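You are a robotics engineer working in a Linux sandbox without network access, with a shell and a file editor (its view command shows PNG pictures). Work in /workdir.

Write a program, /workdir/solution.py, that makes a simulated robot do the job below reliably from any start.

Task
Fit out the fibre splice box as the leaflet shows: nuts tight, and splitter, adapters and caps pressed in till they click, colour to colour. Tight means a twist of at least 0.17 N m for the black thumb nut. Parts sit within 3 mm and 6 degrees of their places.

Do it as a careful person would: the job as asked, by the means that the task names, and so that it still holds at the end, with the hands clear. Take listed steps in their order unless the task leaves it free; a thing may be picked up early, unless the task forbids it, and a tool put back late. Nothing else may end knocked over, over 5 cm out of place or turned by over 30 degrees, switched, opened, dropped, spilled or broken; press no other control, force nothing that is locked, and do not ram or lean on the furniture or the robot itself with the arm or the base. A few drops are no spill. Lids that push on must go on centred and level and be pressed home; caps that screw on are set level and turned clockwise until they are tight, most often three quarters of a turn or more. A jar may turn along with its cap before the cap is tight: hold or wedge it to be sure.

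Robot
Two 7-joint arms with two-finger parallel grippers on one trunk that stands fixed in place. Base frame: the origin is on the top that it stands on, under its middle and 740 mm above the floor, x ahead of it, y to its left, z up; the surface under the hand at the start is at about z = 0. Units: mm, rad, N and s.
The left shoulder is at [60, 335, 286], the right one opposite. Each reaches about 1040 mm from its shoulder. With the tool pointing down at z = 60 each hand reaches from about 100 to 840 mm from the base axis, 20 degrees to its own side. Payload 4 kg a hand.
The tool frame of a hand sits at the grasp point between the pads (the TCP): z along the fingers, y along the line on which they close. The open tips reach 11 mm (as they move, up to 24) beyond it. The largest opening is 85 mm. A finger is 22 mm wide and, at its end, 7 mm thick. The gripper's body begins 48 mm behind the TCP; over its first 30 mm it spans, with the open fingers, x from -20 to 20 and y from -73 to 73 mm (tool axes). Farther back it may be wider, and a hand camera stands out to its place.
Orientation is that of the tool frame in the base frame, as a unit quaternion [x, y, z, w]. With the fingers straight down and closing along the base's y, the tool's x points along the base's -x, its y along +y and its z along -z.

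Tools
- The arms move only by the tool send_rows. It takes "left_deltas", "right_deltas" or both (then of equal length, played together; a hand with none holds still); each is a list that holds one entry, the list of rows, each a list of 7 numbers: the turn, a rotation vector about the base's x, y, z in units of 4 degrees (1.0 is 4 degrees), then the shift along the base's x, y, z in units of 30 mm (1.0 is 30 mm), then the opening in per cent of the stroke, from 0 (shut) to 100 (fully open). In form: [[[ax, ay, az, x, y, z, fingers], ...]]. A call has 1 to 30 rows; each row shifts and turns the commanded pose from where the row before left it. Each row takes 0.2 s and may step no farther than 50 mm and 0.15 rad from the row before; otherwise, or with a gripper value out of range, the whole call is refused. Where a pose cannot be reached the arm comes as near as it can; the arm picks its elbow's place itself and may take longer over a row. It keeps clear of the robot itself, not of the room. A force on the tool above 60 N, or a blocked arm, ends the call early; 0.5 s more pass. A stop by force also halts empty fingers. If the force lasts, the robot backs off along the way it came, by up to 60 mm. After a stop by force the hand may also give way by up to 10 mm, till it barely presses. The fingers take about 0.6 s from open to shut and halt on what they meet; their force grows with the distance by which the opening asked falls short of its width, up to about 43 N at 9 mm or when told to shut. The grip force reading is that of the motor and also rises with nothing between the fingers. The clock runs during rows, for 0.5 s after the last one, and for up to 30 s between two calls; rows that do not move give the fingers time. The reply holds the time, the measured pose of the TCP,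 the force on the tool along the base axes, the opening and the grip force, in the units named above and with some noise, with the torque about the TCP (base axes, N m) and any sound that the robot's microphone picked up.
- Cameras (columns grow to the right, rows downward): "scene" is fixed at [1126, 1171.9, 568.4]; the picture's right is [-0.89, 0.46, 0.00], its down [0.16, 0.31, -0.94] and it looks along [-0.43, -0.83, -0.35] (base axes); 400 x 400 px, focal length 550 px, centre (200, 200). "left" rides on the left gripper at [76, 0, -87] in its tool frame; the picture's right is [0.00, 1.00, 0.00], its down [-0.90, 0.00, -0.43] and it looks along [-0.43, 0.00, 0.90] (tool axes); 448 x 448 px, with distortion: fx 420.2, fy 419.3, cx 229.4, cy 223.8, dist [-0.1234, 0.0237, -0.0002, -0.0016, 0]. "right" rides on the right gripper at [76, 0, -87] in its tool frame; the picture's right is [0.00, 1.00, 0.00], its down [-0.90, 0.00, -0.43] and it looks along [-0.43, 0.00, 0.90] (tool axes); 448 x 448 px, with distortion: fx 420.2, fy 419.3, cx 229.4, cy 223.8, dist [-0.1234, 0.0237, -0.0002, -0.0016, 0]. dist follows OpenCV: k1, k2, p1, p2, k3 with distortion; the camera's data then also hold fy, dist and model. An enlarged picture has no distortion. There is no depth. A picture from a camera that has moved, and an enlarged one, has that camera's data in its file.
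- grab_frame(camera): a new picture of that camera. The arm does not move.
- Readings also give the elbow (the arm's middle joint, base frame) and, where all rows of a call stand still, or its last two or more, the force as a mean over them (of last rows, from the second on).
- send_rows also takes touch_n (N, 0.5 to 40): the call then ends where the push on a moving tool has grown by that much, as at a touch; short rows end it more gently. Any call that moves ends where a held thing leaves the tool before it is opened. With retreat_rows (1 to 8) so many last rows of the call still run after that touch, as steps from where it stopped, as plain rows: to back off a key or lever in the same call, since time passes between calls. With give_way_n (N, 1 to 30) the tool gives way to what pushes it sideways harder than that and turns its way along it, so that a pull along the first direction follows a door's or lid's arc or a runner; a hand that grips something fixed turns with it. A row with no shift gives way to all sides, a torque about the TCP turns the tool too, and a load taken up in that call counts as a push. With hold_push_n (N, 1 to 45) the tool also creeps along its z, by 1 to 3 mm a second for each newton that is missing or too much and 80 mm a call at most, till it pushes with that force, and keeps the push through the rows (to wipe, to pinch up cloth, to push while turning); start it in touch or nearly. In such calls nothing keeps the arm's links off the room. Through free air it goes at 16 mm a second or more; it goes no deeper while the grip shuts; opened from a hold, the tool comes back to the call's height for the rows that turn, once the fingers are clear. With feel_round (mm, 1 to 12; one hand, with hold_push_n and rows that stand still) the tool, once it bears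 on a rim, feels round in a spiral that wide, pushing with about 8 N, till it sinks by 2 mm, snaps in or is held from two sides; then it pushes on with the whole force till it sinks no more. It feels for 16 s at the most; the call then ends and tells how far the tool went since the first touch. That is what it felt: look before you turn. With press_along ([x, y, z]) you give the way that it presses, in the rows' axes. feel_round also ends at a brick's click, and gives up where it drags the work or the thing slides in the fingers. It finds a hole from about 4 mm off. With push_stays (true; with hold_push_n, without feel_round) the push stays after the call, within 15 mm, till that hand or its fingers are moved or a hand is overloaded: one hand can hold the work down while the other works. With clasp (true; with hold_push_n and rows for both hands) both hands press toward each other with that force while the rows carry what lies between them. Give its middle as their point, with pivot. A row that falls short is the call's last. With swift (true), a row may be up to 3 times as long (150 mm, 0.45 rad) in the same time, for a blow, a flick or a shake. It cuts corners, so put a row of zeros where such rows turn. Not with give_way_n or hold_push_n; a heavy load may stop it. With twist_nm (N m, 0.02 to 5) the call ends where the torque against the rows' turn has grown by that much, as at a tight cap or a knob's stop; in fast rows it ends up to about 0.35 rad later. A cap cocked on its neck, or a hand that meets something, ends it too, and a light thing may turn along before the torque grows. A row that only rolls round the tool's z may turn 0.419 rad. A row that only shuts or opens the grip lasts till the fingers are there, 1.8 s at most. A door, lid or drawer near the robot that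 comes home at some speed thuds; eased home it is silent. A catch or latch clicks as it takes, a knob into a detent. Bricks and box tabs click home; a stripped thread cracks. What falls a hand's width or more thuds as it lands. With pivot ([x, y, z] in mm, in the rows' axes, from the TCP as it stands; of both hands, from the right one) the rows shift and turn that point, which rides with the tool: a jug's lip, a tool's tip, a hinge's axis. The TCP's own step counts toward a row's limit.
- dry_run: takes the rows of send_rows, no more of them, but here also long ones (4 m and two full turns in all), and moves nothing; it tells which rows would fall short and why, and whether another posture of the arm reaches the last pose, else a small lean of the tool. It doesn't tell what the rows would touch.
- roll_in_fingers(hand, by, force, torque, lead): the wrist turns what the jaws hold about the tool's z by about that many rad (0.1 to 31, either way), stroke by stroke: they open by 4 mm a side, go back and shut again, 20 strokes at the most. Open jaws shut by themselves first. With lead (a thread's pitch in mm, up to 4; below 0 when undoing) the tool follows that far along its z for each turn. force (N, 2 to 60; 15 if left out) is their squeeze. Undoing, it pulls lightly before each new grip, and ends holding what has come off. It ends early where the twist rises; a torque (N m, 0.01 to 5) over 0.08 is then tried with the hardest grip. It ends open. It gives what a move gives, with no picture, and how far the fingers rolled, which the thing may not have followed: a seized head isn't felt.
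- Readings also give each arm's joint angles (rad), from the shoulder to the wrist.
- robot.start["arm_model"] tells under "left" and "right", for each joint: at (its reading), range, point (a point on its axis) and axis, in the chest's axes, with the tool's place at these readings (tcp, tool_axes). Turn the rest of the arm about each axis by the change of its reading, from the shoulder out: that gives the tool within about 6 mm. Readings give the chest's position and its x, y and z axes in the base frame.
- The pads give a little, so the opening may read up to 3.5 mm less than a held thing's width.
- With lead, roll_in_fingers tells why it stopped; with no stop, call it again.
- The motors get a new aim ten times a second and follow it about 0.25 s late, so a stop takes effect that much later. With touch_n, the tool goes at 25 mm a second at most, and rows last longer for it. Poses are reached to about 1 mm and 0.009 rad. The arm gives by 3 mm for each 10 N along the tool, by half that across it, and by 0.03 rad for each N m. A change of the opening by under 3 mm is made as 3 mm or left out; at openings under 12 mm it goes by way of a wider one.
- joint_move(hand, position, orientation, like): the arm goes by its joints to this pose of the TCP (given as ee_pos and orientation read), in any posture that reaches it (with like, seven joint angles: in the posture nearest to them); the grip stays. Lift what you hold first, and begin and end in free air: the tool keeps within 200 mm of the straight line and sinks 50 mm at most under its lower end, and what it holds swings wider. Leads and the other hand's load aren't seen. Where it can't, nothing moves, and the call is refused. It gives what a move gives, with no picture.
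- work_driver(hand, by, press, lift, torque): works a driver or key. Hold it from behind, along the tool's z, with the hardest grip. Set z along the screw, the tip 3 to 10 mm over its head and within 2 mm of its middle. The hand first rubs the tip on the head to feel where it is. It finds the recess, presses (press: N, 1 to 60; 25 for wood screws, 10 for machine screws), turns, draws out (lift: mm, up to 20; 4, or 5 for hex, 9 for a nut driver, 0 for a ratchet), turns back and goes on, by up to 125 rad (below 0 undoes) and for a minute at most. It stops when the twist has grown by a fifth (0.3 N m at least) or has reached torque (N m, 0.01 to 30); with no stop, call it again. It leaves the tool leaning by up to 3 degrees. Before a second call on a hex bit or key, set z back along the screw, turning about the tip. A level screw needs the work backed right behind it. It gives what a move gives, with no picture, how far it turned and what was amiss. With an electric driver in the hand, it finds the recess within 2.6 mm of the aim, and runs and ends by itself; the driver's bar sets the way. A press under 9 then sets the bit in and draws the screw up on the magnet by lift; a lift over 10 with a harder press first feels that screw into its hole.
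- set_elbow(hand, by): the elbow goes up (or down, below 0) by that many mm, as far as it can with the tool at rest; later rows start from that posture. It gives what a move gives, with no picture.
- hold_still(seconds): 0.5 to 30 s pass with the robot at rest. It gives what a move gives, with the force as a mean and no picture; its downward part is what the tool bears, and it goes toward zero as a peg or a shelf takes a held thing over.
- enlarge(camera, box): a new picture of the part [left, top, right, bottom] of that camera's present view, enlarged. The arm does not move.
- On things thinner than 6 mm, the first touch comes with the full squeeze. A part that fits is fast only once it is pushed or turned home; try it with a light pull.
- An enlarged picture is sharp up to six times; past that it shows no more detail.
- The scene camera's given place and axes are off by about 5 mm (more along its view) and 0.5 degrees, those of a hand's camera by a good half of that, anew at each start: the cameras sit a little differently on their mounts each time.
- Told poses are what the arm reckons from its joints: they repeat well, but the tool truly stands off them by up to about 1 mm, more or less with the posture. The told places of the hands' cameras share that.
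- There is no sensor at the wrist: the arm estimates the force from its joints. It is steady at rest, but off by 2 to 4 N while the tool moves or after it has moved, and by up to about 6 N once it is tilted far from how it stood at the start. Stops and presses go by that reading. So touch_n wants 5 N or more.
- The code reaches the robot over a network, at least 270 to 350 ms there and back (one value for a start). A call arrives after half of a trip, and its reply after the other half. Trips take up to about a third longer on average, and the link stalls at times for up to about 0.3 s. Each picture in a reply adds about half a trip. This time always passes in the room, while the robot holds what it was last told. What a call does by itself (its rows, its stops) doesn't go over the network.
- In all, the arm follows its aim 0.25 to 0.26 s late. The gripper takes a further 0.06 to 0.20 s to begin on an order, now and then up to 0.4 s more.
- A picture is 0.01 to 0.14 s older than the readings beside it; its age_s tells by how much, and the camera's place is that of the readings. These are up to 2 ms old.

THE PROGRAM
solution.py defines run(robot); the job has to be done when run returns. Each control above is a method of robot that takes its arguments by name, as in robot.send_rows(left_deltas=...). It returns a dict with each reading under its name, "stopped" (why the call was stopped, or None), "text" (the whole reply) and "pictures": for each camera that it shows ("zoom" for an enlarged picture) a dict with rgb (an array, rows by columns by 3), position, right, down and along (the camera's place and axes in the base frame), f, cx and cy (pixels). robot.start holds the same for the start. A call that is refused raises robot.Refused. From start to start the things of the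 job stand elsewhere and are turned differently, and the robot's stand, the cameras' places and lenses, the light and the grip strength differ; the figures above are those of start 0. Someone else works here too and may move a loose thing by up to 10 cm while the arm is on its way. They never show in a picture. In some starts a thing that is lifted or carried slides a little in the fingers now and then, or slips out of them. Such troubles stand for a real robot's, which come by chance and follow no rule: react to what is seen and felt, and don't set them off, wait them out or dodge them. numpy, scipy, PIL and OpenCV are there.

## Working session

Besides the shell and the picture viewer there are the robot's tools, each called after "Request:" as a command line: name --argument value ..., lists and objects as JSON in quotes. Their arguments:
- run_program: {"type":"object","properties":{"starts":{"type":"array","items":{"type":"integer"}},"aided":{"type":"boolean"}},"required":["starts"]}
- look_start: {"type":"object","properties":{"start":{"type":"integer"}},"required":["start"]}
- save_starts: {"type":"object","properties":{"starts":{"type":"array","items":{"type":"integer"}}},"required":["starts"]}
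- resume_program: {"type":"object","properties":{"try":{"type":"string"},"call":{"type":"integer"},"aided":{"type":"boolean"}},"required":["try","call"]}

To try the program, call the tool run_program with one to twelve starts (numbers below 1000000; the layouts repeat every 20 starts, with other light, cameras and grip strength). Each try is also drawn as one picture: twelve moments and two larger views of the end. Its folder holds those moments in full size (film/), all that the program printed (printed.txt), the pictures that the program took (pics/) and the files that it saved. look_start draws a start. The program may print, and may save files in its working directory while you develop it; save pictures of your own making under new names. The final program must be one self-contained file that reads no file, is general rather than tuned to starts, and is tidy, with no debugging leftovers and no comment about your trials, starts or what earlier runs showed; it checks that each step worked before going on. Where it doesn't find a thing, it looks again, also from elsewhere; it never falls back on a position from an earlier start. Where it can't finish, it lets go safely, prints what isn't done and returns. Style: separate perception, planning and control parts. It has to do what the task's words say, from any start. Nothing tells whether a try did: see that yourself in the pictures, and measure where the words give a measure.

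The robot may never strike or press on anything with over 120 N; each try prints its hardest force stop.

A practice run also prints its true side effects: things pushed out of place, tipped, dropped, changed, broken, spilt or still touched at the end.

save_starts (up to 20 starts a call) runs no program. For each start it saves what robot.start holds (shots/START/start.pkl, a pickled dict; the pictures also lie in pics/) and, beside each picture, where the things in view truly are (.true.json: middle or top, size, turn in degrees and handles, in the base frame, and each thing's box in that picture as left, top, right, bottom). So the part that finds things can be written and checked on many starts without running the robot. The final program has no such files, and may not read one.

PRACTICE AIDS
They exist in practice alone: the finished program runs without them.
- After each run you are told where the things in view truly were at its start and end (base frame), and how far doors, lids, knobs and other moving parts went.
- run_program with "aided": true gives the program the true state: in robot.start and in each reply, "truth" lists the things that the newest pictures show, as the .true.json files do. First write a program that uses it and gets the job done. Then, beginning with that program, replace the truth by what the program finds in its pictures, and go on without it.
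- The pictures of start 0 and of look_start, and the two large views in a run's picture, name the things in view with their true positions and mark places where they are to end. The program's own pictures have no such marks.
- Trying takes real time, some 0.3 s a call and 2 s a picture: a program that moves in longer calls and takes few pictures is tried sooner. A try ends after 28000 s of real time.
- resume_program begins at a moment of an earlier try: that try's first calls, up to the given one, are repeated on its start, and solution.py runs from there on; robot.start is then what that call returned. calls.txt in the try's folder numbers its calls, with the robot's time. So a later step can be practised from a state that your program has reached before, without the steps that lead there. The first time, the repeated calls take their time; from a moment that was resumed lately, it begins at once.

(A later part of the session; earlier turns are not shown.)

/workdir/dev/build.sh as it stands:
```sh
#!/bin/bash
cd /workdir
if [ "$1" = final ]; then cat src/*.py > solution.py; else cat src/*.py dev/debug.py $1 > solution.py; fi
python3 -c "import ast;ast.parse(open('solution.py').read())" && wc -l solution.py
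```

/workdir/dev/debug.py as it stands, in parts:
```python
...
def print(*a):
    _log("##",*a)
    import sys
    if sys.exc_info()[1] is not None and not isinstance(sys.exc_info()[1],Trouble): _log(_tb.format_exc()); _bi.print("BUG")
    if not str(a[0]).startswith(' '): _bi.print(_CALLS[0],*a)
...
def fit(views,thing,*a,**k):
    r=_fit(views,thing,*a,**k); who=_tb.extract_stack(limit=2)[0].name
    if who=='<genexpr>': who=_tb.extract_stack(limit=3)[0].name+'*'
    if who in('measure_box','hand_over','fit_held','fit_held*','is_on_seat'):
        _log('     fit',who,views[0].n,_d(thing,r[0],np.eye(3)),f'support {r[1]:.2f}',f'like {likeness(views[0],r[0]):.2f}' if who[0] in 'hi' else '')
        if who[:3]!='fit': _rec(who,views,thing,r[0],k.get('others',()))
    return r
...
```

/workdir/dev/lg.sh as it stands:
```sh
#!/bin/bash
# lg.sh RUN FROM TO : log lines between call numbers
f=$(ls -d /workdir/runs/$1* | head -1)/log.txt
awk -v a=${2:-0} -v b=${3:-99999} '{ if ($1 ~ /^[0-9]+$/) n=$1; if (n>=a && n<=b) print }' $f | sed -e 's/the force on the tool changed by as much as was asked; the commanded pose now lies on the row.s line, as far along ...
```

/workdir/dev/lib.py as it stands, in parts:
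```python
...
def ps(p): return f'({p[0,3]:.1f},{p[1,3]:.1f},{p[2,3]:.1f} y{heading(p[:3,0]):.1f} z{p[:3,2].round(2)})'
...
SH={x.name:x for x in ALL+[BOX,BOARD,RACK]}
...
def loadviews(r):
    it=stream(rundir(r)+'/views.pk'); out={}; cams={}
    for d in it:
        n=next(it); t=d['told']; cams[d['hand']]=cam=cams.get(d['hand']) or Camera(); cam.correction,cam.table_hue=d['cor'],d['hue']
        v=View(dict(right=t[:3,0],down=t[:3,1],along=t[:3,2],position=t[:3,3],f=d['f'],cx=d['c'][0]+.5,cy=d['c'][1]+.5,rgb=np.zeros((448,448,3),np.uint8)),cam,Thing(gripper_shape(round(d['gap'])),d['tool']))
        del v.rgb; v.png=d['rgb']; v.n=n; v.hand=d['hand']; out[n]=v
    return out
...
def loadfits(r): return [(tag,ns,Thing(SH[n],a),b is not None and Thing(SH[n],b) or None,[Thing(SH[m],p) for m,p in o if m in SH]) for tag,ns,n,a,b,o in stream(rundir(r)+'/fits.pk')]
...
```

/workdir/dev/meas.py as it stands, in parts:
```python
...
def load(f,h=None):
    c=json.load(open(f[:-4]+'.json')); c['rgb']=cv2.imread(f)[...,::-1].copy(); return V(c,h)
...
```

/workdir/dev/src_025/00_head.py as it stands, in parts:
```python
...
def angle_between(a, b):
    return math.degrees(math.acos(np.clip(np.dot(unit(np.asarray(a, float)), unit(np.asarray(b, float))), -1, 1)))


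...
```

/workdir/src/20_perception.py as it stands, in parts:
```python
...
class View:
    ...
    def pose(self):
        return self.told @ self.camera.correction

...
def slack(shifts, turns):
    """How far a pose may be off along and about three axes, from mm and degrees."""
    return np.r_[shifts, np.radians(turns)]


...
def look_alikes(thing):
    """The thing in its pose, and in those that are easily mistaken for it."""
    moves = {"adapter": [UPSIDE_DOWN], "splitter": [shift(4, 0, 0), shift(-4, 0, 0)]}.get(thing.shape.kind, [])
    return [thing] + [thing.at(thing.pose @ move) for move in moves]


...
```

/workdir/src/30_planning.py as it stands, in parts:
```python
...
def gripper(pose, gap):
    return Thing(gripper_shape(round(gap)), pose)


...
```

```bash
cd /workdir && dev/build.sh && cat dev/show2.py dev/lib.py && python3 dev/show2.py 4 0.8 027_start176:202,206,240,252,264,267,275,278
```

```text
2220 solution.py
from lib import *
# show2.py COLS SCALE run:view[,view] ...
ims=[]
for a in sys.argv[3:]:
    r,ns=a.split(':'); V=loadviews(r); F=loadfits(r)
    for n in map(int,ns.split(',')):
        t=[f[3] for f in F if n in f[1]]; im=draw(V[n],t[-1:]); cv2.putText(im,r[-3:]+':'+str(n),(2,14),0,0.5,(255,0,255)); ims.append(im)
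save(ims,int(sys.argv[1]),float(sys.argv[2]))
import glob,json,pickle,time,sys
for _f in sorted(glob.glob('/workdir/src/*.py')): exec(compile(open(_f).read(),_f,'exec'))
np.set_printoptions(precision=2,suppress=True,linewidth=200)
def truth(s):
    d={}
    for f in glob.glob(f'/workdir/shots/{s%20}/pics/*.true.json'):
        for t in json.load(open(f))['things']: d[(t['name'],tuple(t['centre']))]=t
    return list(d.values())
MOUNT={h:frame(np.array([[0,1,0],[-0.9022,0,-0.4313],[-0.4313,0,0.9022]]).T,p) for h,p in (('left',(75.6,0.05,-86.05)),('right',(76.05,-1.2,-86.15)))}
def mkview(c,h,cam,gap=85):
    v=View(c,cam,None); v.gripper=Thing(gripper_shape(gap),v.told@inverse(MOUNT[h])); v.h=h; return v
def draw(v,things,k=1,others=()):
    o=cv2.resize(v.rgb.astype(np.uint8),None,fx=k,fy=k,interpolation=cv2.INTER_CUBIC)
    for t in things:
        if t is None: continue
        for u in v.project(outline(v,t,others)[0]): cv2.circle(o,tuple(np.round(((u+0.5)*k-0.5)*8).astype(int)),6,(255,0,255),-1,cv2.LINE_AA,3)
    return o
PAL=np.array([(200,170,110),(255,255,255),(128,128,128),(0,0,0),(0,0,255),(0,200,0),(255,0,0),(255,255,0),(255,128,0),(90,0,90)],np.uint8)
def save(ims,cols,sc=1,f='/workdir/pics/z.png'):
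    ims=[cv2.resize(i,None,fx=sc,fy=sc,interpolation=cv2.INTER_AREA) for i in ims]
    h=max(i.shape[0] for i in ims); w=max(i.shape[1] for i in ims)
    W=np.zeros((h*((len(ims)+cols-1)//cols),w*cols,3),np.uint8)
    for k,i in enumerate(ims): W[h*(k//cols):h*(k//cols)+i.shape[0],w*(k%cols):w*(k%cols)+i.shape[1]]=i
    cv2.imwrite(f,W[...,::-1])
def ps(p): return f'({p[0,3]:.1f},{p[1,3]:.1f},{p[2,3]:.1f} y{heading(p[:3,0]):.1f} z{p[:3,2].round(2)})'
ALL=[*CASSETTES.values(),COVER,NUT,NUT,DRUM,SPLITTER,GROMMET,GROMMET,*ADAPTERS.values(),*CAPS.values()]
SH={x.name:x for x in ALL+[BOX,BOARD,RACK]}
def rundir(r): return sorted(glob.glob(f'/workdir/runs/{r}*'))[0]
def stream(f):
    with open(f,'rb') as F:
        while 1:
            try: yield pickle.load(F)
            except Exception: return
def loadviews(r):
    it=stream(rundir(r)+'/views.pk'); out={}; cams={}
    for d in it:
        n=next(it); t=d['told']; cams[d['hand']]=cam=cams.get(d['hand']) or Camera(); cam.correction,cam.table_hue=d['cor'],d['hue']
        v=View(dict(right=t[:3,0],down=t[:3,1],along=t[:3,2],position=t[:3,3],f=d['f'],cx=d['c'][0]+.5,cy=d['c'][1]+.5,rgb=np.zeros((448,448,3),np.uint8)),cam,Thing(gripper_shape(round(d['gap'])),d['tool']))
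        del v.rgb; v.png=d['rgb']; v.n=n; v.hand=d['hand']; out[n]=v
    return out
View.rgb=cached_property(lambda s:cv2.imdecode(s.png,1).astype(np.float32)); View.rgb.__set_name__(View,'rgb')
def loadfits(r): return [(tag,ns,Thing(SH[n],a),b is not None and Thing(SH[n],b) or None,[Thing(SH[m],p) for m,p in o if m in SH]) for tag,ns,n,a,b,o in stream(rundir(r)+'/fits.pk')]
_VC={}
def case(n):
    c=dict(pickle.load(open('/workdir/dev/cases.pk','rb'))[n])
    if c['run'] not in _VC: _VC.clear(); _VC[c['run']]=loadviews(c['run'])
    V=_VC[c['run']]; c['far']=[V[k] for k in c['far']]; c['close']=[V[k] for k in c['close'] or []]
    c['others']=[Thing(SH[m],p) for m,p in c['others'] if m in SH]; c['shape']=SH[c['name']]; return c
```

View /workdir/pics/z.png

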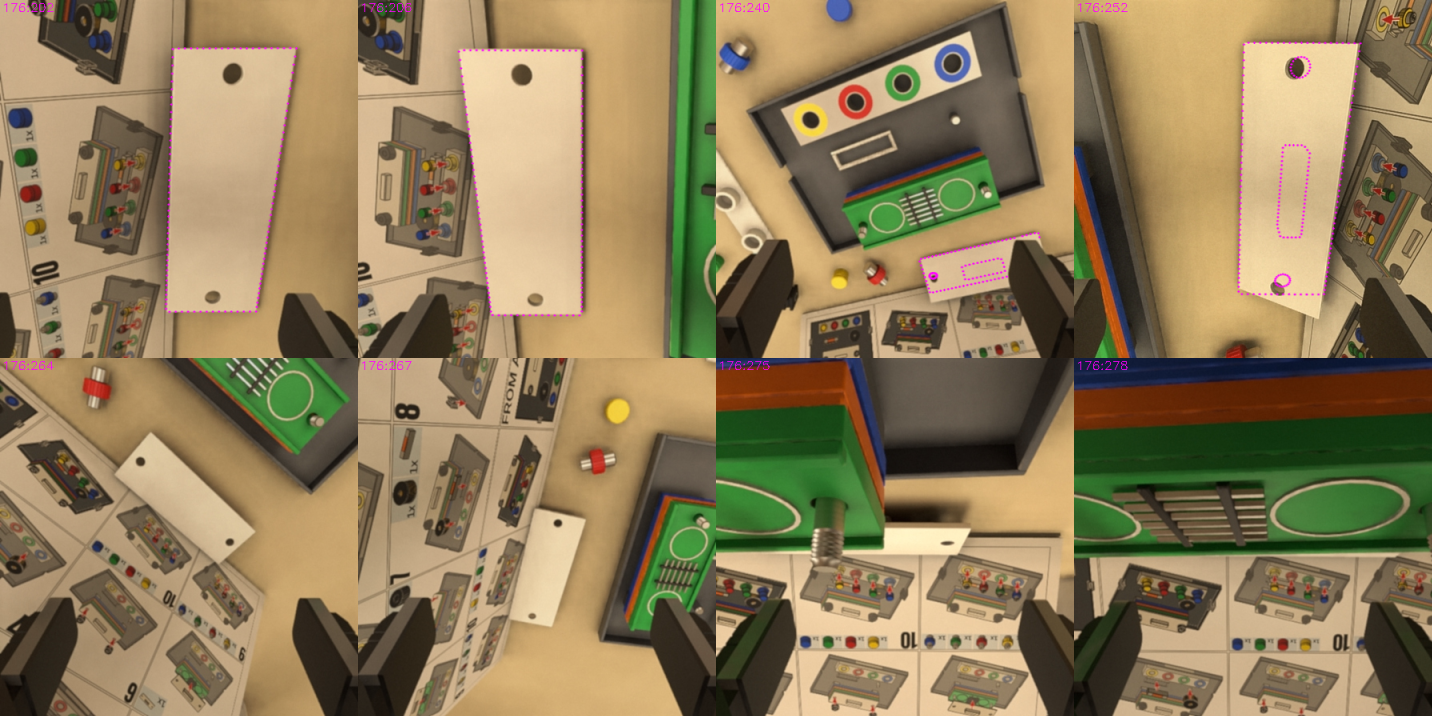

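```bash
cd /workdir && W=200 dev/lg.sh 027_start179 507 545 | grep -v "err \[\|fit fit\| dry " | cut -c1-170 | head -50; python3 - <<'E'
import pickle,numpy as np
s=pickle.load(open('/workdir/shots/0/start.pkl','rb')); print(np.array(s['arm_model']['left']['range']))
E
```

```text
508 1151s r 4  [399.4, 99.7, 83.4] F [0.6, 1.0, -0.1] gap 40.0 0.1
509 1152s r 2  [403.2, 98.7, 60.4] F [-1.0, 0.0, 0.9] gap 40.0 0.0
510 1155s r 8 {'touch_n': 8} [407.0, 96.5, 32.8] F [0.1, -0.2, 0.7] gap 40.0 0.0
511 1156s r 1  [406.9, 96.5, 33.3] F [0.0, -0.4, 0.1] gap 36.4 31.4
   held 512 [-1.5 -0.5 -0. ] [-0.2 -0.5  0.1] moved 1.5 0.2 (409.3,95.7,11.5 y-29.8 z[-0.5  -0.87  0.  ]) [('TRUE', [410.0, 96.0, 12.0], -119.0, 82)]
513 1159s r 4  [407.4, 96.2, 88.0] F [-0.8, 1.1, -0.1] gap 36.4 31.9
515 1166s r 27  [362.9, -205.1, 129.5] F [0.6, 2.0, -1.4] gap 36.0 31.6
516 1169s r 12  [347.8, -314.4, 125.8] F [0.1, -0.5, 0.5] gap 36.0 31.3
518 1173s l 18  [384.5, -28.4, 217.4] F [-0.4, 0.7, 1.3] gap 85.2 0.0
519 1176s l 9  [350.5, -236.7, 175.4] F [0.5, -0.9, 0.0] gap 85.2 0.0
   held 520 [-0.3  0.3 -0.1] [-0.  -0.  -1.4] moved 0.5 1.4 (349.4,-299.0,110.6 y173.3 z[-0.02  0.7   0.72]) [('TRUE', [349.0, -300.0, 110.0], -106.0, 127)]
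     fit hand_over 521 [-0.2 -0.5  0.1] [-0.2  0.1 -0.1] support 0.68 like 0.74
522 1179s l 3  [347.9, -266.2, 145.8] F [0.5, 1.1, 0.8] gap 34.8 0.2
523 1181s l 8 {'touch_n': 8} [348.7, -286.1, 125.6] F [1.2, -0.3, -0.1] gap 34.8 0.1
524 1183s l 1  [348.7, -286.3, 126.4] F [-1.6, 2.4, 0.0] gap 24.0 32.2
525 1184s r 1  [348.5, -316.6, 124.7] F [2.9, -1.1, -4.0] gap 48.4 0.1
526 1186s r 5  [346.9, -370.9, 182.9] F [1.0, 0.7, -0.9] gap 48.8 0.1
   held 527 [ 1.1 -0.4 -0.1] [ 0.1  0.1 -0.1] moved 1.1 0.2 (348.5,-298.9,109.6 y173.0 z[-0.02  0.69  0.72]) [('TRUE', [349.0, -301.0, 110.0], -105.0, 128)]
529 1190s r 10  [379.3, -398.7, 218.3] F [-0.7, 1.7, -0.9] gap 48.8 0.1
530 1196s r 28  [469.7, -479.2, 319.5] F [0.6, 0.2, 0.1] gap 48.8 0.0
532 1199s l 7  [361.3, -257.5, 126.5] F [-0.3, -0.9, 0.0] gap 23.6 31.7
533 1204s l 19  [396.4, -173.4, 125.5] F [0.7, -0.3, 0.6] gap 23.6 31.3
   held 534 [ 0.  -0.6  0. ] [-0.  -0.5  1.4] moved 0.6 0.5 (398.3,-174.5,105.0 y28.9 z[ 0.01 -0.01  1.  ]) [('TRUE', [397.0, -174.0, 104.0], 121.0, 172)]
     fit measure_box 535 [-0.2  0.1  0. ] [-0.  0.  0.] support 0.85 
536 1206s l 4  [396.1, -172.7, 68.4] F [1.5, 0.4, -1.0] gap 23.6 32.2
537 1208s l 16 {'touch_n': 8} [395.6, -173.3, 64.2] F [1.4, -0.3, 1.4] gap 23.6 31.8 stopped in row 6: TOUCH
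538 1211s l 15 {'touch_n': 12.0} [395.1, -172.6, 64.1] F [2.0, -0.6, 1.1] gap 23.6 32.2 stopped in row 7: TOUCH
539 1212s l 2  [396.6, -172.5, 68.0] F [0.0, -0.8, -0.7] gap 23.6 31.2
540 1215s l 16 {'touch_n': 8} [397.5, -173.5, 55.3] F [0.6, -2.7, 2.0] gap 23.6 31.8 stopped in row 11: TOUCH
541 1216s l 2  [397.4, -173.6, 55.3] F [-0.1, 0.6, 9.2] gap 23.6 32.0
542 1217s l 2  [397.3, -173.5, 55.3] F [-0.9, 1.3, 14.6] gap 23.6 31.6
543 1218s l 2  [396.6, -173.1, 53.9] F [-2.4, 2.7, 19.1] gap 23.6 31.5
544 1220s l 2  [396.5, -173.1, 53.6] F [-2.2, 2.5, 23.4] gap 23.6 31.7
545 1221s l 2  [396.4, -173.0, 53.5] F [-2.1, 2.1, 28.6] gap 23.6 31.8
[[-3.05433  3.05433]
 [-2.19911  2.19911]
 [-3.05433  3.05433]
 [ 0.03491  2.53073]
 [-3.05433  3.05433]
 [-2.04204  2.04204]
 [-3.05433  3.05433]]
```

```bash
cd /workdir && cat > dev/t26.py <<'E'
import glob,re,collections,numpy as np,sys
# gaps at which the fingers shut on a part, by the part that was fitted next
D=collections.defaultdict(list); M=[]
for f in sorted(glob.glob('/workdir/runs/02[1-9]*/log.txt')+glob.glob('/workdir/runs/03*/log.txt')):
    cur=[]; w=None
    for l in open(f):
        m=re.match(r'\s+pick \w+ (\w*) w ([\d.]+)',l)
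        if m: w=(m[1],float(m[2]))
        m=re.match(r'(\d+) \d+s [lr] 1  .* gap ([\d.]+) ([\d.]+)',l)
        if m and float(m[3])>20 and float(m[2])>1:
            cur.append(float(m[2]))
            if w: M.append((round(float(m[2])+0.8-w[1],1),w,f.split('/')[3],m[1])); w=None
        if 'DONE' in l:
            D[l.split()[-2]]+=cur; cur=[]
for k,v in D.items(): print(k,sorted(collections.Counter(np.round(np.array(v)*2)/2).items()))
print(len(M)); print([m for m in M if abs(m[0]-0.3)>0.7])
E
python3 dev/t26.py | sed 's/np.float64//g'
```

```text
cassette [((56.0), 204), ((56.5), 3), ((57.0), 1)]
cover [((12.0), 63), ((50.0), 3), ((56.0), 4)]
nut [((14.0), 3), ((23.0), 6), ((23.5), 27), ((24.0), 38), ((24.5), 95)]
drum [((24.5), 1), ((42.5), 6), ((43.0), 17), ((43.5), 8), ((44.0), 10), ((44.5), 13), ((45.0), 4)]
splitter [((14.0), 2), ((14.5), 1), ((20.0), 53), ((24.5), 1), ((43.0), 2), ((60.0), 52), ((60.5), 16)]
grommet [((14.5), 21), ((15.0), 99), ((15.5), 4), ((20.0), 8), ((20.5), 1), ((22.0), 1), ((24.0), 19), ((26.0), 3), ((39.5), 1), ((60.0), 6), ((60.5), 1)]
adapter [((12.0), 1), ((13.5), 165), ((14.0), 49), ((15.0), 1), ((15.5), 1), ((16.0), 3), ((17.0), 1), ((21.5), 1), ((22.0), 1), ((22.5), 1), ((23.0), 116), ((23.5), 125), ((24.0), 54), ((24.5), 5), ((25.0), 1), ((26.0), 2), ((34.5), 7), ((35.0), 20), ((35.5), 3), ((36.5), 1)]
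cap [((13.5), 2), ((17.0), 2), ((17.5), 1), ((20.5), 35), ((21.0), 136), ((21.5), 76), ((22.0), 16), ((23.0), 1), ((23.5), 1)]
308
[(1.2, ('', 24.0), '027_start13', '214'), (1.2, ('', 24.0), '027_start13', '249'), (1.2, ('', 24.0), '027_start13', '281'), (1.2, ('', 24.0), '027_start13', '314'), (1.2, ('', 24.0), '027_start13', '339'), (1.4, ('', 44.0), '027_start13', '374'), (-0.6, ('', 24.5), '027_start13', '564'), (-0.6, ('', 24.5), '027_start13', '615'), (1.2, ('', 21.0), '027_start13', '894'), (1.3, ('', 24.0), '027_start161', '380'), (-0.9, ('', 44.0), '027_start161', '447'), (1.1, ('', 24.0), '027_start163', '243'), (1.1, ('', 24.0), '027_start163', '277'), (-0.8, ('', 44.0), '027_start163', '311'), (-0.5, ('', 24.5), '027_start163', '818'), (-0.5, ('', 24.5), '027_start163', '1122'), (-22.2, ('MAKESHIFT', 35.0), '027_start163', '1151'), (1.3, ('', 24.0), '027_start164', '213'), (1.3, ('', 24.0), '027_start164', '251'), (-0.5, ('', 24.5), '027_start164', '733'), (-0.5, ('', 24.5), '027_start164', '785'), (1.3, ('', 21.0), '027_start164', '1024'), (1.1, ('', 56.0), '027_start166', '136'), (1.2, ('', 24.0), '027_start166', '323'), (1.2, ('', 24.0), '027_start166', '358'), (1.2, ('', 24.0), '027_start166', '425'), (-0.6, ('', 24.5), '027_start166', '704'), (-0.6, ('', 24.5), '027_start166', '796'), (-0.6, ('', 24.5), '027_start166', '1046'), (1.4, ('', 21.0), '027_start166', '1201'), (1.1, ('', 24.0), '027_start167', '376'), (1.1, ('', 24.0), '027_start167', '446'), (1.1, ('', 24.0), '027_start167', '479'), (1.6, ('', 44.0), '027_start167', '523'), (1.6, ('', 44.0), '027_start167', '557'), (-0.7, ('', 24.5), '027_start167', '730'), (-0.7, ('', 24.5), '027_start167', '893'), (1.6, ('', 21.0), '027_start167', '1314'), (1.6, ('', 21.0), '027_start167', '1361'), (1.2, ('',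 24.0), '027_start168', '222'), (1.2, ('', 24.0), '027_start168', '244'), (1.3, ('', 21.0), '027_start168', '944'), (1.3, ('', 24.0), '027_start170', '217'), (1.3, ('', 24.0), '027_start170', '268'), (1.3, ('', 24.0), '027_start170', '322'), (1.1, ('', 44.0), '027_start170', '373'), (-0.7, ('', 24.5), '027_start170', '746'), (1.4, ('', 21.0), '027_start170', '943'), (1.4, ('', 21.0), '027_start170', '978'), (-3.3, ('', 21.0), '027_start170', '1096'), (1.4, ('', 21.0), '027_start170', '1182'), (-0.6, ('', 24.5), '027_start171', '611'), (1.2, ('', 21.0), '027_start171', '914'), (1.2, ('', 21.0), '027_start171', '945'), (1.1, ('MAKESHIFT', 24.0), '027_start177', '274'), (1.1, ('', 24.0), '027_start177', '296'), (1.1, ('', 24.0), '027_start177', '348'), (1.1, ('', 24.0), '027_start177', '445'), (1.3, ('', 44.0), '027_start177', '479'), (1.3, ('', 44.0), '027_start177', '509'), (-0.5, ('', 24.5), '027_start177', '964'), (-0.5, ('', 24.5), '027_start177', '1040'), (-0.5, ('', 24.5), '027_start177', '1253'), (-0.5, ('', 24.5), '027_start177', '1310'), (1.5, ('', 21.0), '027_start177', '1577'), (1.2, ('', 24.0), '027_start179', '195'), (1.2, ('', 24.0), '027_start179', '229'), (-0.5, ('', 24.5), '027_start179', '452'), (2.2, ('', 35.0), '027_start179', '511'), (-0.5, ('', 24.5), '027_start179', '598'), (-0.5, ('', 24.5), '027_start179', '648'), (-0.5, ('', 24.5), '027_start179', '728'), (1.4, ('', 21.0), '027_start179', '1236'), (1.4, ('', 21.0), '027_start179', '1401')]
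```

```bash
cd /workdir/dev && cat > t27.py <<'E'
from lib import *
for r in sys.argv[1:]:
    V=loadviews(r); out=[]
    for tag,ns,a,b,o in loadfits(r):
        if a.shape.kind!='adapter' or tag not in('held','hand_over') or b is None: continue
        v=V[ns[0]]; axes=v.gripper.pose[:3,:3]; res=[]
        for t in look_alikes(b):
            if tag=='held': f,s=fit([v], t, slack((1.5, 1, 0.4), (0.4, 2, 1)), axes, reaches=(1, 0.7, 0.4, 0.25))
            else:
                g=V[ns[0]-1].gripper
                f,s=fit([v], t, slack((1, 1, 1), (0.7, 0.7, 0.7)), others=[g], reaches=(1.5, 1, 0.6, 0.4))
            res.append(s)
        out.append(f'{ns[0]}{"H" if tag!="held" else "|" if abs(axes[:,2]@b.pose[:3,2])>0.7 else "-"}{res[0]:.2f}/{res[1]:.2f}'+('!!' if res[0]<res[1]+0.05 else ''))
    print(r,' '.join(out))
E
python3 t27.py 027_start179 027_start13 027_start171 024_start13 
```

```text
027_start179 453-0.89/0.43 512-0.53/0.53!! 520-0.58/0.52 521H0.70/0.58 527|0.55/0.55!! 534|0.64/0.56 577-0.78/0.34 599-0.86/0.38 608-0.90/0.43 609H0.93/0.56 615|0.83/0.59 622|0.82/0.53 649-0.92/0.40 678-0.90/0.56 686-0.98/0.75 687H0.97/0.71 693|0.77/0.37 700|0.71/0.38 729-0.75/0.37 760|0.84/0.36 773|0.83/0.50 774H0.97/0.53 780|0.91/0.57 789|0.80/0.55
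027_start13 565-0.76/0.32 573-0.80/0.44 574H0.93/0.58 580|0.83/0.53 588|0.80/0.46 616-0.70/0.35 649-0.38/0.39!! 658-0.44/0.36 659H0.36/0.30 674-0.51/0.45 675H0.44/0.39 706-0.87/0.46 715-0.93/0.44 716H0.92/0.50 722|0.83/0.56 729|0.85/0.54 755-0.72/0.33 784|0.85/0.57 788|0.81/0.53 814-0.86/0.43 844-0.79/0.42 852-0.88/0.42 853H0.94/0.52 859|0.82/0.57 866|0.71/0.58
027_start171 409-0.69/0.34 417-0.78/0.42 418H0.93/0.49 424|0.81/0.57 560-0.92/0.45 569-0.92/0.43 570H0.94/0.55 576|0.86/0.59 583|0.77/0.53 612-0.72/0.35 641-0.87/0.62 649-0.96/0.73 650H0.93/0.63 656|0.88/0.54 663|0.72/0.33 690-0.85/0.45 699-0.93/0.43 700H0.94/0.54 706|0.86/0.54 713|0.80/0.52 743-0.76/0.37 751-0.70/0.41 752H0.89/0.55 758|0.82/0.65 765|0.81/0.56
024_start13 409-0.87/0.41 415-0.93/0.43 416H0.95/0.56 422|0.83/0.60 428|0.79/0.60 486-0.92/0.60 492-0.94/0.72 493H0.96/0.62 499|0.66/0.33 504|0.62/0.32 532-0.92/0.49 538-0.94/0.48 539H0.92/0.54 545|0.83/0.58 550|0.91/0.60 577-0.76/0.46 584-0.82/0.47 585H0.94/0.59 591|0.81/0.53 596|0.81/0.52
```

```bash
cd /workdir/dev && python3 t27.py $(ls ../runs | grep "^02[2-7]") > /tmp/t27.txt; grep -o "[0-9]*[-|H][0-9.]*/[0-9.]*" /tmp/t27.txt | wc -l; python3 - <<'E'
import re
for l in open('/tmp/t27.txt'):
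    x=[m[0] for m in re.finditer(r'\d+[-|H]([\d.]+)/([\d.]+)',l) if float(m[1])-float(m[2])<0.15]
    if x: print(l.split()[0],x)
E
```

```text
948
023_start68 ['784-0.56/0.60', '798-0.59/0.65']
023_start69 ['737|0.67/0.56', '933|0.69/0.57']
023_start74 ['923H0.54/0.51']
024_start105 ['678|0.70/0.56']
024_start107 ['542H0.54/0.49', '594|0.72/0.59']
024_start116 ['464|0.71/0.57', '542|0.74/0.60']
025_start60 ['663-0.70/0.58']
025_start64 ['662|0.64/0.52', '699H0.53/0.48']
025_start68 ['833H0.64/0.56', '881-0.59/0.58', '946H0.65/0.53']
025_start69 ['636|0.70/0.55', '684|0.69/0.60', '939-0.56/0.48', '946-0.72/0.59', '947H0.60/0.51']
025_start70 ['1016H0.54/0.54']
025_start74 ['964H0.51/0.53', '1011-0.45/0.39']
025_start75 ['588-0.64/0.51', '594-0.94/0.79', '647|0.69/0.57']
025_start82 ['767|0.79/0.67']
027_start13 ['649-0.38/0.39', '658-0.44/0.36', '659H0.36/0.30', '674-0.51/0.45', '675H0.44/0.39', '866|0.71/0.58']
027_start163 ['680-0.41/0.32', '688-0.43/0.40', '689H0.46/0.43', '695|0.42/0.63', '702|0.37/0.57', '722|0.38/0.56']
027_start166 ['1094|0.82/0.67']
027_start167 ['813-0.69/0.55', '945|0.71/0.58']
027_start168 ['767H0.53/0.56']
027_start170 ['622-0.46/0.51', '706H0.49/0.43']
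027_start179 ['512-0.53/0.53', '520-0.58/0.52', '521H0.70/0.58', '527|0.55/0.55', '534|0.64/0.56']
```

```bash
cd /workdir && for a in "027_start163 690 742" "027_start168 470 520" "027_start170 975 1022"; do echo == $a; W=200 dev/lg.sh $a | grep -v "err \[\|fit fit\| dry \|gap 85" | grep "held\|pick\|##\|recognise\|fallen\|TOUCH\|measure_box" | cut -c1-170 | head -16; done
```

```text
== 027_start163 690 742
   held 695 [-0.7 -0.   0.1] [ 0.2 -0.6  0.1] moved 0.7 0.6 (430.9,323.0,110.6 y0.1 z[ 0.01 -0.71  0.71]) [('TRUE', [431.0, 323.0, 110.0], -106.0, 27)]
   held 702 [-1.6  0.7  0.2] [ 0.1 -0.5  1.5] moved 1.8 0.6 (552.7,-94.3,91.7 y118.6 z[0.01 0.   1.  ]) [('TRUE', [555.0, -93.0, 91.0], 12.0, 18)]
     fit measure_box 703 [ 0.1  0.4 -0.1] [-0. -0.  0.] support 0.88 
705 1538s r 16 {'touch_n': 8} [554.8, -90.7, 76.4] F [0.6, 0.0, -0.6] gap 14.1 38.4 stopped in row 6: TOUCH
706 1540s r 15 {'touch_n': 12.0} [554.5, -91.0, 76.3] F [-0.8, 1.1, 1.5] gap 14.1 39.0 stopped in row 6: TOUCH
708 1543s r 17 {'touch_n': 8} [554.8, -91.3, 76.3] F [-0.9, 1.3, 2.7] gap 14.1 38.4 stopped in row 5: TOUCH
709 1546s r 15 {'touch_n': 12.0} [554.9, -90.9, 76.4] F [1.0, 0.8, 1.1] gap 14.1 38.8 stopped in row 7: TOUCH
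711 1549s r 16 {'touch_n': 8} [553.6, -91.3, 75.9] F [0.7, -0.1, 0.7] gap 14.1 38.5 stopped in row 6: TOUCH
712 1551s r 15 {'touch_n': 12.0} [554.4, -90.8, 76.3] F [2.1, -0.1, 2.1] gap 14.1 38.7 stopped in row 6: TOUCH
714 1554s r 16 {'touch_n': 8} [554.0, -90.1, 76.3] F [-0.2, 0.3, 1.2] gap 14.1 38.4 stopped in row 5: TOUCH
715 1556s r 15 {'touch_n': 12.0} [554.2, -90.2, 76.3] F [-0.1, 0.2, 0.8] gap 14.1 38.9 stopped in row 6: TOUCH
717 1559s r 17 {'touch_n': 8} [554.0, -91.5, 75.9] F [0.5, 0.3, 0.8] gap 14.1 38.5 stopped in row 6: TOUCH
718 1561s r 15 {'touch_n': 12.0} [554.1, -91.4, 75.9] F [-0.1, 0.9, 1.7] gap 14.1 38.6 stopped in row 5: TOUCH
   held 722 [ 1.1 -0.7  0.1] [-0.3 -0.6  0. ] moved 1.3 0.6 (553.8,-91.2,92.5 y119.9 z[0.01 0.01 1.  ]) [('TRUE', [555.0, -90.0, 92.0], 13.0, 18)]
     fit measure_box 723 [-0.3  0.3 -0.1] [-0. -0.  0.] support 0.88 
725 1569s r 16 {'touch_n': 8} [553.3, -92.1, 75.7] F [-0.4, 0.6, 2.8] gap 14.1 38.6 stopped in row 5: TOUCH
== 027_start168 470 520
   held 475 [-0.1 -0.  -0.1] [0.1 1.1 1.2] moved 0.2 1.1 (478.1,107.4,13.1 y144.0 z[-0.01 -0.02  1.  ]) [('TRUE', [478.0, 107.0, 12.0], 145.0, 90)]
   held 479 [-0.3  0.8  0.4] [ 0.7 -1.7 -1.7] moved 1.0 2.0 (493.0,87.5,94.9 y88.9 z[ 0.03 -0.02  1.  ]) [('TRUE', [493.0, 88.0, 95.0], 88.0, 89)]
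     fit measure_box 480 [-0.1 -0.7 -0.2] [-0.  -0.   0.4] support 0.78 
482 1145s l 14 {'touch_n': 8} [496.4, 87.7, 57.7] F [-0.6, 1.7, -0.8] gap 14.8 35.3 stopped in row 7: TOUCH
483 1147s l 10 {'touch_n': 12.0} [496.6, 87.3, 57.7] F [-0.4, 1.6, 0.0] gap 15.2 35.0 stopped in row 3: TOUCH
485 1150s l 15 {'touch_n': 8} [497.9, 88.6, 62.4] F [-0.8, 0.9, -0.4] gap 15.2 34.5 stopped in row 6: TOUCH
486 1152s l 13 {'touch_n': 12.0} [497.1, 87.1, 57.7] F [0.0, 2.3, 0.4] gap 15.2 34.8 stopped in row 6: TOUCH
488 1155s l 14 {'touch_n': 8} [495.9, 87.1, 62.2] F [-2.8, 1.0, 0.7] gap 15.2 35.0 stopped in row 5: TOUCH
489 1157s l 13 {'touch_n': 12.0} [497.2, 87.7, 61.6] F [-1.1, 1.4, 0.0] gap 15.2 34.9 stopped in row 5: TOUCH
491 1160s l 15 {'touch_n': 8} [496.4, 89.1, 62.2] F [-2.6, 1.9, 0.4] gap 15.2 34.9 stopped in row 5: TOUCH
492 1162s l 13 {'touch_n': 12.0} [497.8, 87.4, 57.5] F [-2.4, 2.1, -0.7] gap 15.2 34.6 stopped in row 6: TOUCH
494 1165s l 15 {'touch_n': 8} [495.5, 87.2, 62.2] F [-1.3, 2.4, -0.4] gap 15.2 34.7 stopped in row 5: TOUCH
495 1167s l 13 {'touch_n': 12.0} [498.8, 86.9, 62.2] F [-0.6, 1.6, -0.9] gap 15.2 34.8 stopped in row 5: TOUCH
   held 499 [ 0.4 -0.2  0. ] [ 0.2 -0.4  0.3] moved 0.5 0.4 (492.7,87.7,95.4 y87.5 z[0.01 0.   1.  ]) [('TRUE', [492.0, 88.0, 95.0], 87.0, 90)]
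     fit measure_box 500 [ 0.2  0.2 -0.1] [ 0.  0. -0.] support 0.75 
502 1175s l 14 {'touch_n': 8} [496.7, 88.1, 57.7] F [-3.5, 2.9, -1.3] gap 15.2 34.9 stopped in row 7: TOUCH
== 027_start170 975 1022
   held 979 [1.9 0.6 0.2] [-0.1  1.3  0.2] moved 2.0 1.3 (531.9,145.8,8.4 y-4.4 z[-0.   -0.02  1.  ]) [('TRUE', [532.0, 148.0, 10.0], 173.0, 89)]
   held 983 [ 0.1  0.4 -0.1] [0.1 1.8 2.2] moved 0.5 1.8 (618.9,11.9,105.0 y-128.6 z[-0.02  0.02  1.  ]) [('TRUE', [621.0, 11.0, 107.0], 51.0, 88)]
     fit measure_box 984 [-0.1 -0.4 -0. ] [ 0. -0.  0.] support 0.90 
986 2049s l 15 {'touch_n': 8} [619.3, 12.6, 76.8] F [-1.0, 0.3, 1.2] gap 21.6 32.2 stopped in row 6: TOUCH
987 2051s l 13 {'touch_n': 12.0} [617.7, 12.9, 76.6] F [-0.4, -0.3, 2.0] gap 21.6 32.0 stopped in row 6: TOUCH
989 2054s l 15 {'touch_n': 8} [619.7, 12.7, 76.7] F [-1.8, 1.4, 2.3] gap 21.6 32.0 stopped in row 6: TOUCH
990 2056s l 15 {'touch_n': 12.0} [618.6, 13.0, 76.6] F [-0.1, 1.5, 1.3] gap 21.6 31.5 stopped in row 8: TOUCH
992 2060s l 15 {'touch_n': 8} [617.8, 13.3, 76.7] F [-2.4, -0.3, 1.3] gap 21.6 32.0 stopped in row 5: TOUCH
993 2062s l 15 {'touch_n': 12.0} [618.6, 13.0, 76.7] F [-1.5, -0.7, 0.5] gap 21.6 31.4 stopped in row 7: TOUCH
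995 2065s l 15 {'touch_n': 8} [618.5, 14.0, 76.8] F [-1.7, 0.7, 1.6] gap 21.6 32.0 stopped in row 5: TOUCH
996 2067s l 13 {'touch_n': 12.0} [618.3, 13.0, 76.7] F [-0.9, 1.1, 0.9] gap 21.6 31.5 stopped in row 6: TOUCH
998 2070s l 16 {'touch_n': 8} [619.0, 11.6, 76.7] F [-0.1, 0.0, 2.1] gap 21.6 32.0 stopped in row 6: TOUCH
999 2072s l 15 {'touch_n': 12.0} [619.0, 13.3, 76.6] F [-1.2, -0.2, 1.6] gap 21.6 32.0 stopped in row 7: TOUCH
   held 1003 [-0.3 -0.8  0.2] [-0.   0.7  0.1] moved 0.8 0.7 (618.7,13.2,105.5 y-126.9 z[-0.01  0.01  1.  ]) [('TRUE', [621.0, 12.0, 108.0], 52.0, 86)]
     fit measure_box 1004 [ 0.5  0.4 -0.2] [ 0. -0.  0.] support 0.87 
1006 2081s l 15 {'touch_n': 8} [619.7, 12.2, 76.6] F [-1.6, 1.1, 2.8] gap 21.6 31.7 stopped in row 6: TOUCH
```

```bash
cd /workdir && for a in "027_start163 660 682" "027_start168 440 560" "027_start170 950 1110"; do echo == $a; W=220 dev/lg.sh $a | grep "pick\|##\|recognise\|fallen\|stock" | cut -c1-200 | head -24; done
```

```text
== 027_start163 660 682
   stock [660, 663, 666] 1 [('blue adapter', [565.0, 226.0, 12.0])]
   recognise [670, 673] blue adapter [564.9 226.2  12.3] (562.2,227.8,12.1 y-154.2 z[-0.44  0.9  -0.  ]) [('TRUE', [562.0, 227.0, 13.0], 80.0, 70)]
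   pick left  w 24.5 play 10.0 cost 0.0 (565.0,222.0,28.2 y-64.2 z[ 0. -0. -1.])
== 027_start168 440 560
## DROP grommet (472.7,121.8,98.5 y73.0 z[ 0. -0.  1.]) speed 67 box [161.   1.  99.]
## Trying again: the grommet left the fingers.
   stock [455, 458, 461] 1 [('grommet', [478.0, 106.0, 12.0])]
   fallen [455, 458, 461] grommet [486. 100.  20.] 160 (477.6,106.4,11.9 y-34.4 z[-0.56 -0.83  0.  ]) -> (477.5,106.5,11.4 y-33.8 z[-0.56 -0.83  0.01]) [('TRUE', [482.0, -168.0, 19.0], -93.0, 0), ('TR
   recognise [465, 468] grommet [477.6 106.4  11.9] (478.2,107.4,13.0 y145.2 z[ 0. -0.  1.]) [('TRUE', [478.0, 107.0, 12.0], 145.0, 90)]
   pick left  w 15 play 10 cost 2.8 (480.7,110.9,42.1 y55.2 z[-0.1  -0.14 -0.98])
## Trying again: the grommet does not go in.
   stock [526, 529, 532, 537, 540, 543] 9 [('yellow cap', [412.0, 356.0, 8.0]), ('blue cap', [600.0, 52.0, 8.0]), ('green cap', [405.0, 122.0, 8.0]), ('grommet', [470.0, 279.0, 13.0]), ('red cap', [57
   recognise [552, 555] grommet [470.  279.3  12.9] (470.4,280.4,11.7 y-180.0 z[-0.  1.  0.]) [('TRUE', [470.0, 281.0, 12.0], 0.0, 90)]
   pick left  w 15 play 14 cost 0.0 (470.4,269.4,28.2 y-90.0 z[ 0.  0. -1.])
== 027_start170 950 1110
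   stock [959, 962, 965] 1 [('red cap', [531.0, 145.0, 10.0])]
   recognise [969, 972] red cap [531.  145.   10.5] (531.2,144.0,8.5 y-4.2 z[-0.  0.  1.]) [('TRUE', [532.0, 145.0, 10.0], -170.0, 89)]
   pick left  w 21 play 7 cost 0.0 (531.2,144.0,27.4 y85.8 z[ 0. -0. -1.])
## Trying again: the red cap does not go in.
   stock [1031, 1034, 1037, 1042, 1045, 1048] 2 [('yellow cap', [459.0, 254.0, 9.0]), ('red cap', [368.0, 78.0, 10.0])]
   recognise [1061, 1064] red cap [368.3  78.3  10.5] (368.3,79.0,10.5 y-116.5 z[-0.89  0.45  0.  ]) [('TRUE', [369.0, 79.0, 10.0], -23.0, 90)]
   recognise [1070, 1073] red cap [368.3  79.   10.5] (368.0,79.1,10.3 y157.4 z[0.38 0.92 0.  ]) [('TRUE', [369.0, 79.0, 10.0], -23.0, 90)]
   recognise [1079, 1082] red cap [368.   79.1  10.3] (368.2,78.6,10.2 y-116.7 z[-0.89  0.45  0.  ]) [('TRUE', [369.0, 79.0, 10.0], -23.0, 90)]
   recognise [1088, 1091] red cap [368.2  78.6  10.2] (367.8,79.2,9.7 y157.4 z[0.38 0.92 0.  ]) [('TRUE', [369.0, 79.0, 10.0], -23.0, 90)]
   pick left  w 21 play 14 cost 0.0 (379.4,72.9,27.6 y-26.7 z[-0.  0. -1.])
## Trying again: the red cap did not come between the fingers.
   stock [1102, 1105, 1108] 1 [('red cap', [368.0, 78.0, 10.0])]
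```

```bash
cd /workdir && cat dev/t11.py; ls dev; ls runs | cut -c1-3 | uniq -c; du -sh runs
```

```text
from lib import *
import builtins
import lib; ff=find_fallen
def find_fallen(views,shape,known,place,reach,rival=None):
    t=time.time(); r=ff(views,shape,known,place,reach,rival); print('   fallen',shape.name,rival and ps(rival.pose),r and ps(r.pose),round(time.time()-t)); return r
lib.find_fallen=find_fallen
for r in sys.argv[1:]:
    V=loadviews(r); F=loadfits(r); out=[]
    for tag,ns,a,b,o in F:
        if tag=='rec' and b:
            c=recognise([V[n] for n in ns],b,o)
            if c is None or distance(b.pose,c.pose)>0.7 or angle_between(b.pose[:3,2],c.pose[:3,2])>2:
                print(r,ns,a.shape.name,ps(b.pose),c and ps(c.pose),flush=True)
a.py
b.py
build.sh
cal0.pkl
cal1.pkl
cases.pk
col.py
debug.py
e.py
ed.py
found
lg.sh
lib.py
m1.py
m2.py
m3.py
m4.py
meas.py
mini.py
mkcases.py
mont.py
show.py
show2.py
src_020
src_021
src_022
src_024
src_025
sv.py
t1.py
t10.py
t11.py
t12.py
t13.py
t14.py
t15.py
t16.py
t17.py
t18.py
t19.py
t2.py
t20.py
t21.py
t22.py
t23.py
t24.py
t25.py
t26.py
t27.py
t3.py
t4.py
t5.py
t6.py
t7.py
t8.py
t9.py
tmp_motion.py
x_drop.py
x_elbow.py
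x_pos.py
x_press.py
x_sub.py
      1 002
      1 003
      1 004
      1 005
      1 006
      1 007
      2 008
     10 009
      1 010
      1 011
      1 012
      1 013
      1 014
      2 015
      1 016
      6 017
      1 018
     12 019
     12 020
     12 021
     12 023
     12 024
     12 025
      1 026
     12 027
3.3G	runs
```

```bash
cd /workdir/dev && cat > mkrec.py <<'E'
from lib import *
import re,os
# close-view cases with the true centre and tilt
out=[]
for r in sorted(os.listdir('/workdir/runs')):
    if r<'023' or not os.path.exists(f'/workdir/runs/{r}/log.txt'): continue
    T={}; dropped=set()
    for l in open(f'/workdir/runs/{r}/log.txt'):
        m=re.match(r'## Trying again: the (.*) left the fingers',l)
        if m: dropped.add(m[1])
        if 'DONE' in l: dropped.clear()
        m=re.match(r"\s+recognise (\[[\d, ]+\]) ([a-z ]+) \[.*(\[\('TRUE.*\])\s*$",l)
        if m: T[tuple(eval(m[1]))]=(eval(m[3]),m[2] in dropped)
    for tag,ns,a,b,o in loadfits(r):
        if tag=='rec' and tuple(ns) in T:
            ts,d=T[tuple(ns)]; t=min(ts,key=lambda t:np.linalg.norm(t[1]-a.pose[:3,3]))
            if np.linalg.norm((t[1]-a.pose[:3,3])[:2])<12: out.append(dict(run=r,ns=ns,name=a.shape.name,pose=a.pose,got=b and b.pose,others=[(x.shape.name,x.pose) for x in o],centre=t[1],yaw=t[2],tilt=t[3],dropped=d))
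pickle.dump(out,open('rec.pk','wb')); print(len(out),sum(c['dropped'] for c in out))
import collections
print(sorted(collections.Counter((c['name'].split()[-1],c['dropped'],int(round(c['tilt']/10)*10)) for c in out).items()))
for k,c in enumerate(out):
    if c['got'] is None or abs(angle_between(c['got'][:3,2],Z)-c['tilt'])>8 and not (SH[c['name']].reversible and abs(180-angle_between(c['got'][:3,2],Z)-c['tilt'])<8): print(k,c['run'],c['ns'],c['name'],c['got'] is not None and ps(c['got']),c['centre'],c['tilt'])
E
python3 mkrec.py
```

```text
704 226
[(('adapter', False, 90), 122), (('adapter', True, 0), 4), (('adapter', True, 70), 9), (('adapter', True, 90), 79), (('adapter', True, 180), 1), (('cap', False, 0), 109), (('cap', False, 90), 2), (('cap', True, 0), 7), (('cap', True, 30), 1), (('cap', True, 90), 31), (('cap', True, 180), 4), (('cassette', False, 0), 116), (('cassette', False, 10), 1), (('cassette', True, 0), 13), (('cassette', True, 30), 6), (('cassette', True, 180), 2), (('cover', False, 0), 40), (('cover', True, 0), 5), (('cover', True, 20), 10), (('cover', True, 30), 4), (('cover', True, 150), 2), (('cover', True, 180), 5), (('drum', False, 0), 32), (('drum', True, 0), 5), (('drum', True, 180), 2), (('grommet', False, 0), 55), (('grommet', True, 0), 10), (('grommet', True, 90), 23), (('grommet', True, 100), 2), (('splitter', False, 90), 1), (('splitter', True, 0), 1)]
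2 023_start13 [137, 140] orange cassette (490.9,22.5,32.3 y79.3 z[ 0. -0.  1.]) [492.0, 23.0, 35.0] 26
3 023_start13 [146, 149] orange cassette False [492.0, 23.0, 35.0] 26
4 023_start13 [187, 190] orange cassette (489.5,22.3,30.3 y77.2 z[ 0. -0.  1.]) [492.0, 23.0, 35.0] 26
5 023_start13 [205, 208] orange cassette (485.7,-6.2,36.7 y-100.5 z[-0.44  0.01 -0.9 ]) [492.0, 23.0, 35.0] 26
6 023_start13 [221, 224] orange cassette (490.9,22.3,31.5 y79.2 z[0. 0. 1.]) [492.0, 23.0, 35.0] 26
28 023_start64 [181, 184] cover (398.3,-59.9,3.5 y90.7 z[-0.  0.  1.]) [391.0, -60.0, 19.0] 22
29 023_start64 [228, 231] cover (397.0,-60.2,4.0 y90.6 z[-0.04 -0.01  1.  ]) [391.0, -60.0, 19.0] 22
30 023_start64 [255, 258] cover (394.7,-61.1,13.2 y90.7 z[-0.2  -0.    0.98]) [391.0, -61.0, 19.0] 22
31 023_start64 [262, 265] cover (396.2,-60.7,8.0 y90.6 z[-0.2  -0.01  0.98]) [391.0, -61.0, 19.0] 22
117 023_start72 [194, 197] cover False [364.0, -137.0, 19.0] 23
118 023_start72 [232, 235] cover (371.0,-136.5,7.5 y90.2 z[-0.07 -0.    1.  ]) [364.0, -137.0, 19.0] 23
119 023_start72 [241, 244] cover (368.2,-135.9,1.8 y90.5 z[-0.  0.  1.]) [364.0, -137.0, 19.0] 23
120 023_start72 [266, 269] cover (370.6,-137.3,8.4 y88.4 z[-0. -0.  1.]) [364.0, -137.0, 19.0] 23
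163 023_start75 [1127, 1130] red cap (492.3,68.7,17.3 y5.9 z[ 0. -0.  1.]) [492.0, 68.0, 18.0] 28
194 023_start78 [1085, 1088] green cap (561.8,13.9,11.7 y2.6 z[-0.07 -0.46  0.88]) [561.0, 9.0, 16.0] 90
195 023_start78 [1137, 1140] green cap (561.3,12.7,10.6 y25.6 z[-0.05 -0.36  0.93]) [561.0, 9.0, 16.0] 90
196 023_start78 [1155, 1158] green cap (560.7,8.5,16.9 y13.4 z[-0.09  0.65  0.75]) [561.0, 9.0, 16.0] 90
205 023_start82 [337, 340] drum False [397.0, -189.0, 39.0] 0
206 023_start82 [378, 381] drum False [397.0, -189.0, 39.0] 0
207 023_start82 [394, 397] drum False [397.0, -189.0, 39.0] 0
230 023_start85 [258, 261] cover (458.5,-49.4,33.2 y83.1 z[0. 0. 1.]) [458.0, -67.0, 46.0] 30
231 023_start85 [304, 307] cover False [458.0, -67.0, 46.0] 30
232 023_start85 [321, 324] cover False [458.0, -67.0, 46.0] 30
248 025_start60 [653, 656] blue adapter False [496.0, 343.0, 12.0] 90
281 025_start64 [1021, 1024] yellow cap False [508.0, 122.0, 9.0] 0
393 025_start75 [835, 838] yellow adapter (601.3,9.4,12.6 y-49.9 z[-0.76 -0.64  0.  ]) [599.0, 7.0, 13.0] 70
394 025_start75 [844, 847] yellow adapter (600.9,8.8,11.8 y-41.4 z[-0.66 -0.75  0.  ]) [599.0, 7.0, 13.0] 70
451 025_start85 [182, 185] cover (404.0,-239.2,1.5 y82.5 z[-0. -0.  1.]) [404.0, -239.0, 11.0] 148
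452 025_start85 [218, 221] cover (404.9,-239.6,2.2 y82.3 z[ 0. -0.  1.]) [404.0, -240.0, 9.0] 180
453 025_start85 [243, 246] cover (404.3,-231.6,2.5 y81.9 z[ 0. -0.  1.]) [404.0, -240.0, 9.0] 180
464 027_start13 [639, 642] green adapter (329.7,183.2,12.4 y-13.5 z[-0.23 -0.97 -0.  ]) [330.0, 186.0, 13.0] 70
500 027_start163 [527, 530] grommet (619.4,155.2,8.1 y60.1 z[-0.03  1.    0.  ]) [620.0, 156.0, 10.0] 103
501 027_start163 [534, 537] grommet (620.6,156.8,9.0 y99.4 z[0.06 1.   0.  ]) [620.0, 156.0, 10.0] 103
504 027_start163 [670, 673] blue adapter (562.2,227.8,12.1 y-154.2 z[-0.44  0.9  -0.  ]) [562.0, 227.0, 13.0] 70
508 027_start163 [1061, 1064] red adapter False [437.0, 429.0, 12.0] 90
515 027_start163 [1312, 1315] yellow cap False [543.0, 123.0, 9.0] 0
592 027_start168 [465, 468] grommet (478.2,107.4,13.0 y145.2 z[ 0. -0.  1.]) [478.0, 107.0, 12.0] 90
614 027_start170 [612, 615] blue adapter (266.1,327.5,12.9 y-160.4 z[-0.33  0.94 -0.  ]) [267.0, 327.0, 13.0] 70
623 027_start170 [969, 972] red cap (531.2,144.0,8.5 y-4.2 z[-0.  0.  1.]) [532.0, 145.0, 10.0] 89
655 027_start176 [202, 206] cover False [295.0, -75.0, 11.0] 148
656 027_start176 [275, 278] cover False [290.0, -75.0, 9.0] 180
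657 027_start176 [295, 298] cover False [290.0, -75.0, 9.0] 180
658 027_start176 [349, 352] cover False [290.0, -75.0, 9.0] 180
685 027_start179 [475, 478] blue adapter (410.9,94.6,12.3 y156.6 z[0.4  0.92 0.  ]) [411.0, 95.0, 13.0] 70
686 027_start179 [485, 488] blue adapter (410.5,94.2,12.1 y149.3 z[ 0.51  0.86 -0.  ]) [411.0, 95.0, 13.0] 70
687 027_start179 [494, 497] blue adapter (410.8,94.8,12.3 y155.7 z[ 0.41  0.91 -0.  ]) [411.0, 95.0, 13.0] 70
688 027_start179 [503, 506] blue adapter (410.4,94.6,11.7 y-29.6 z[-0.49 -0.87  0.  ]) [411.0, 95.0, 13.0] 70
```

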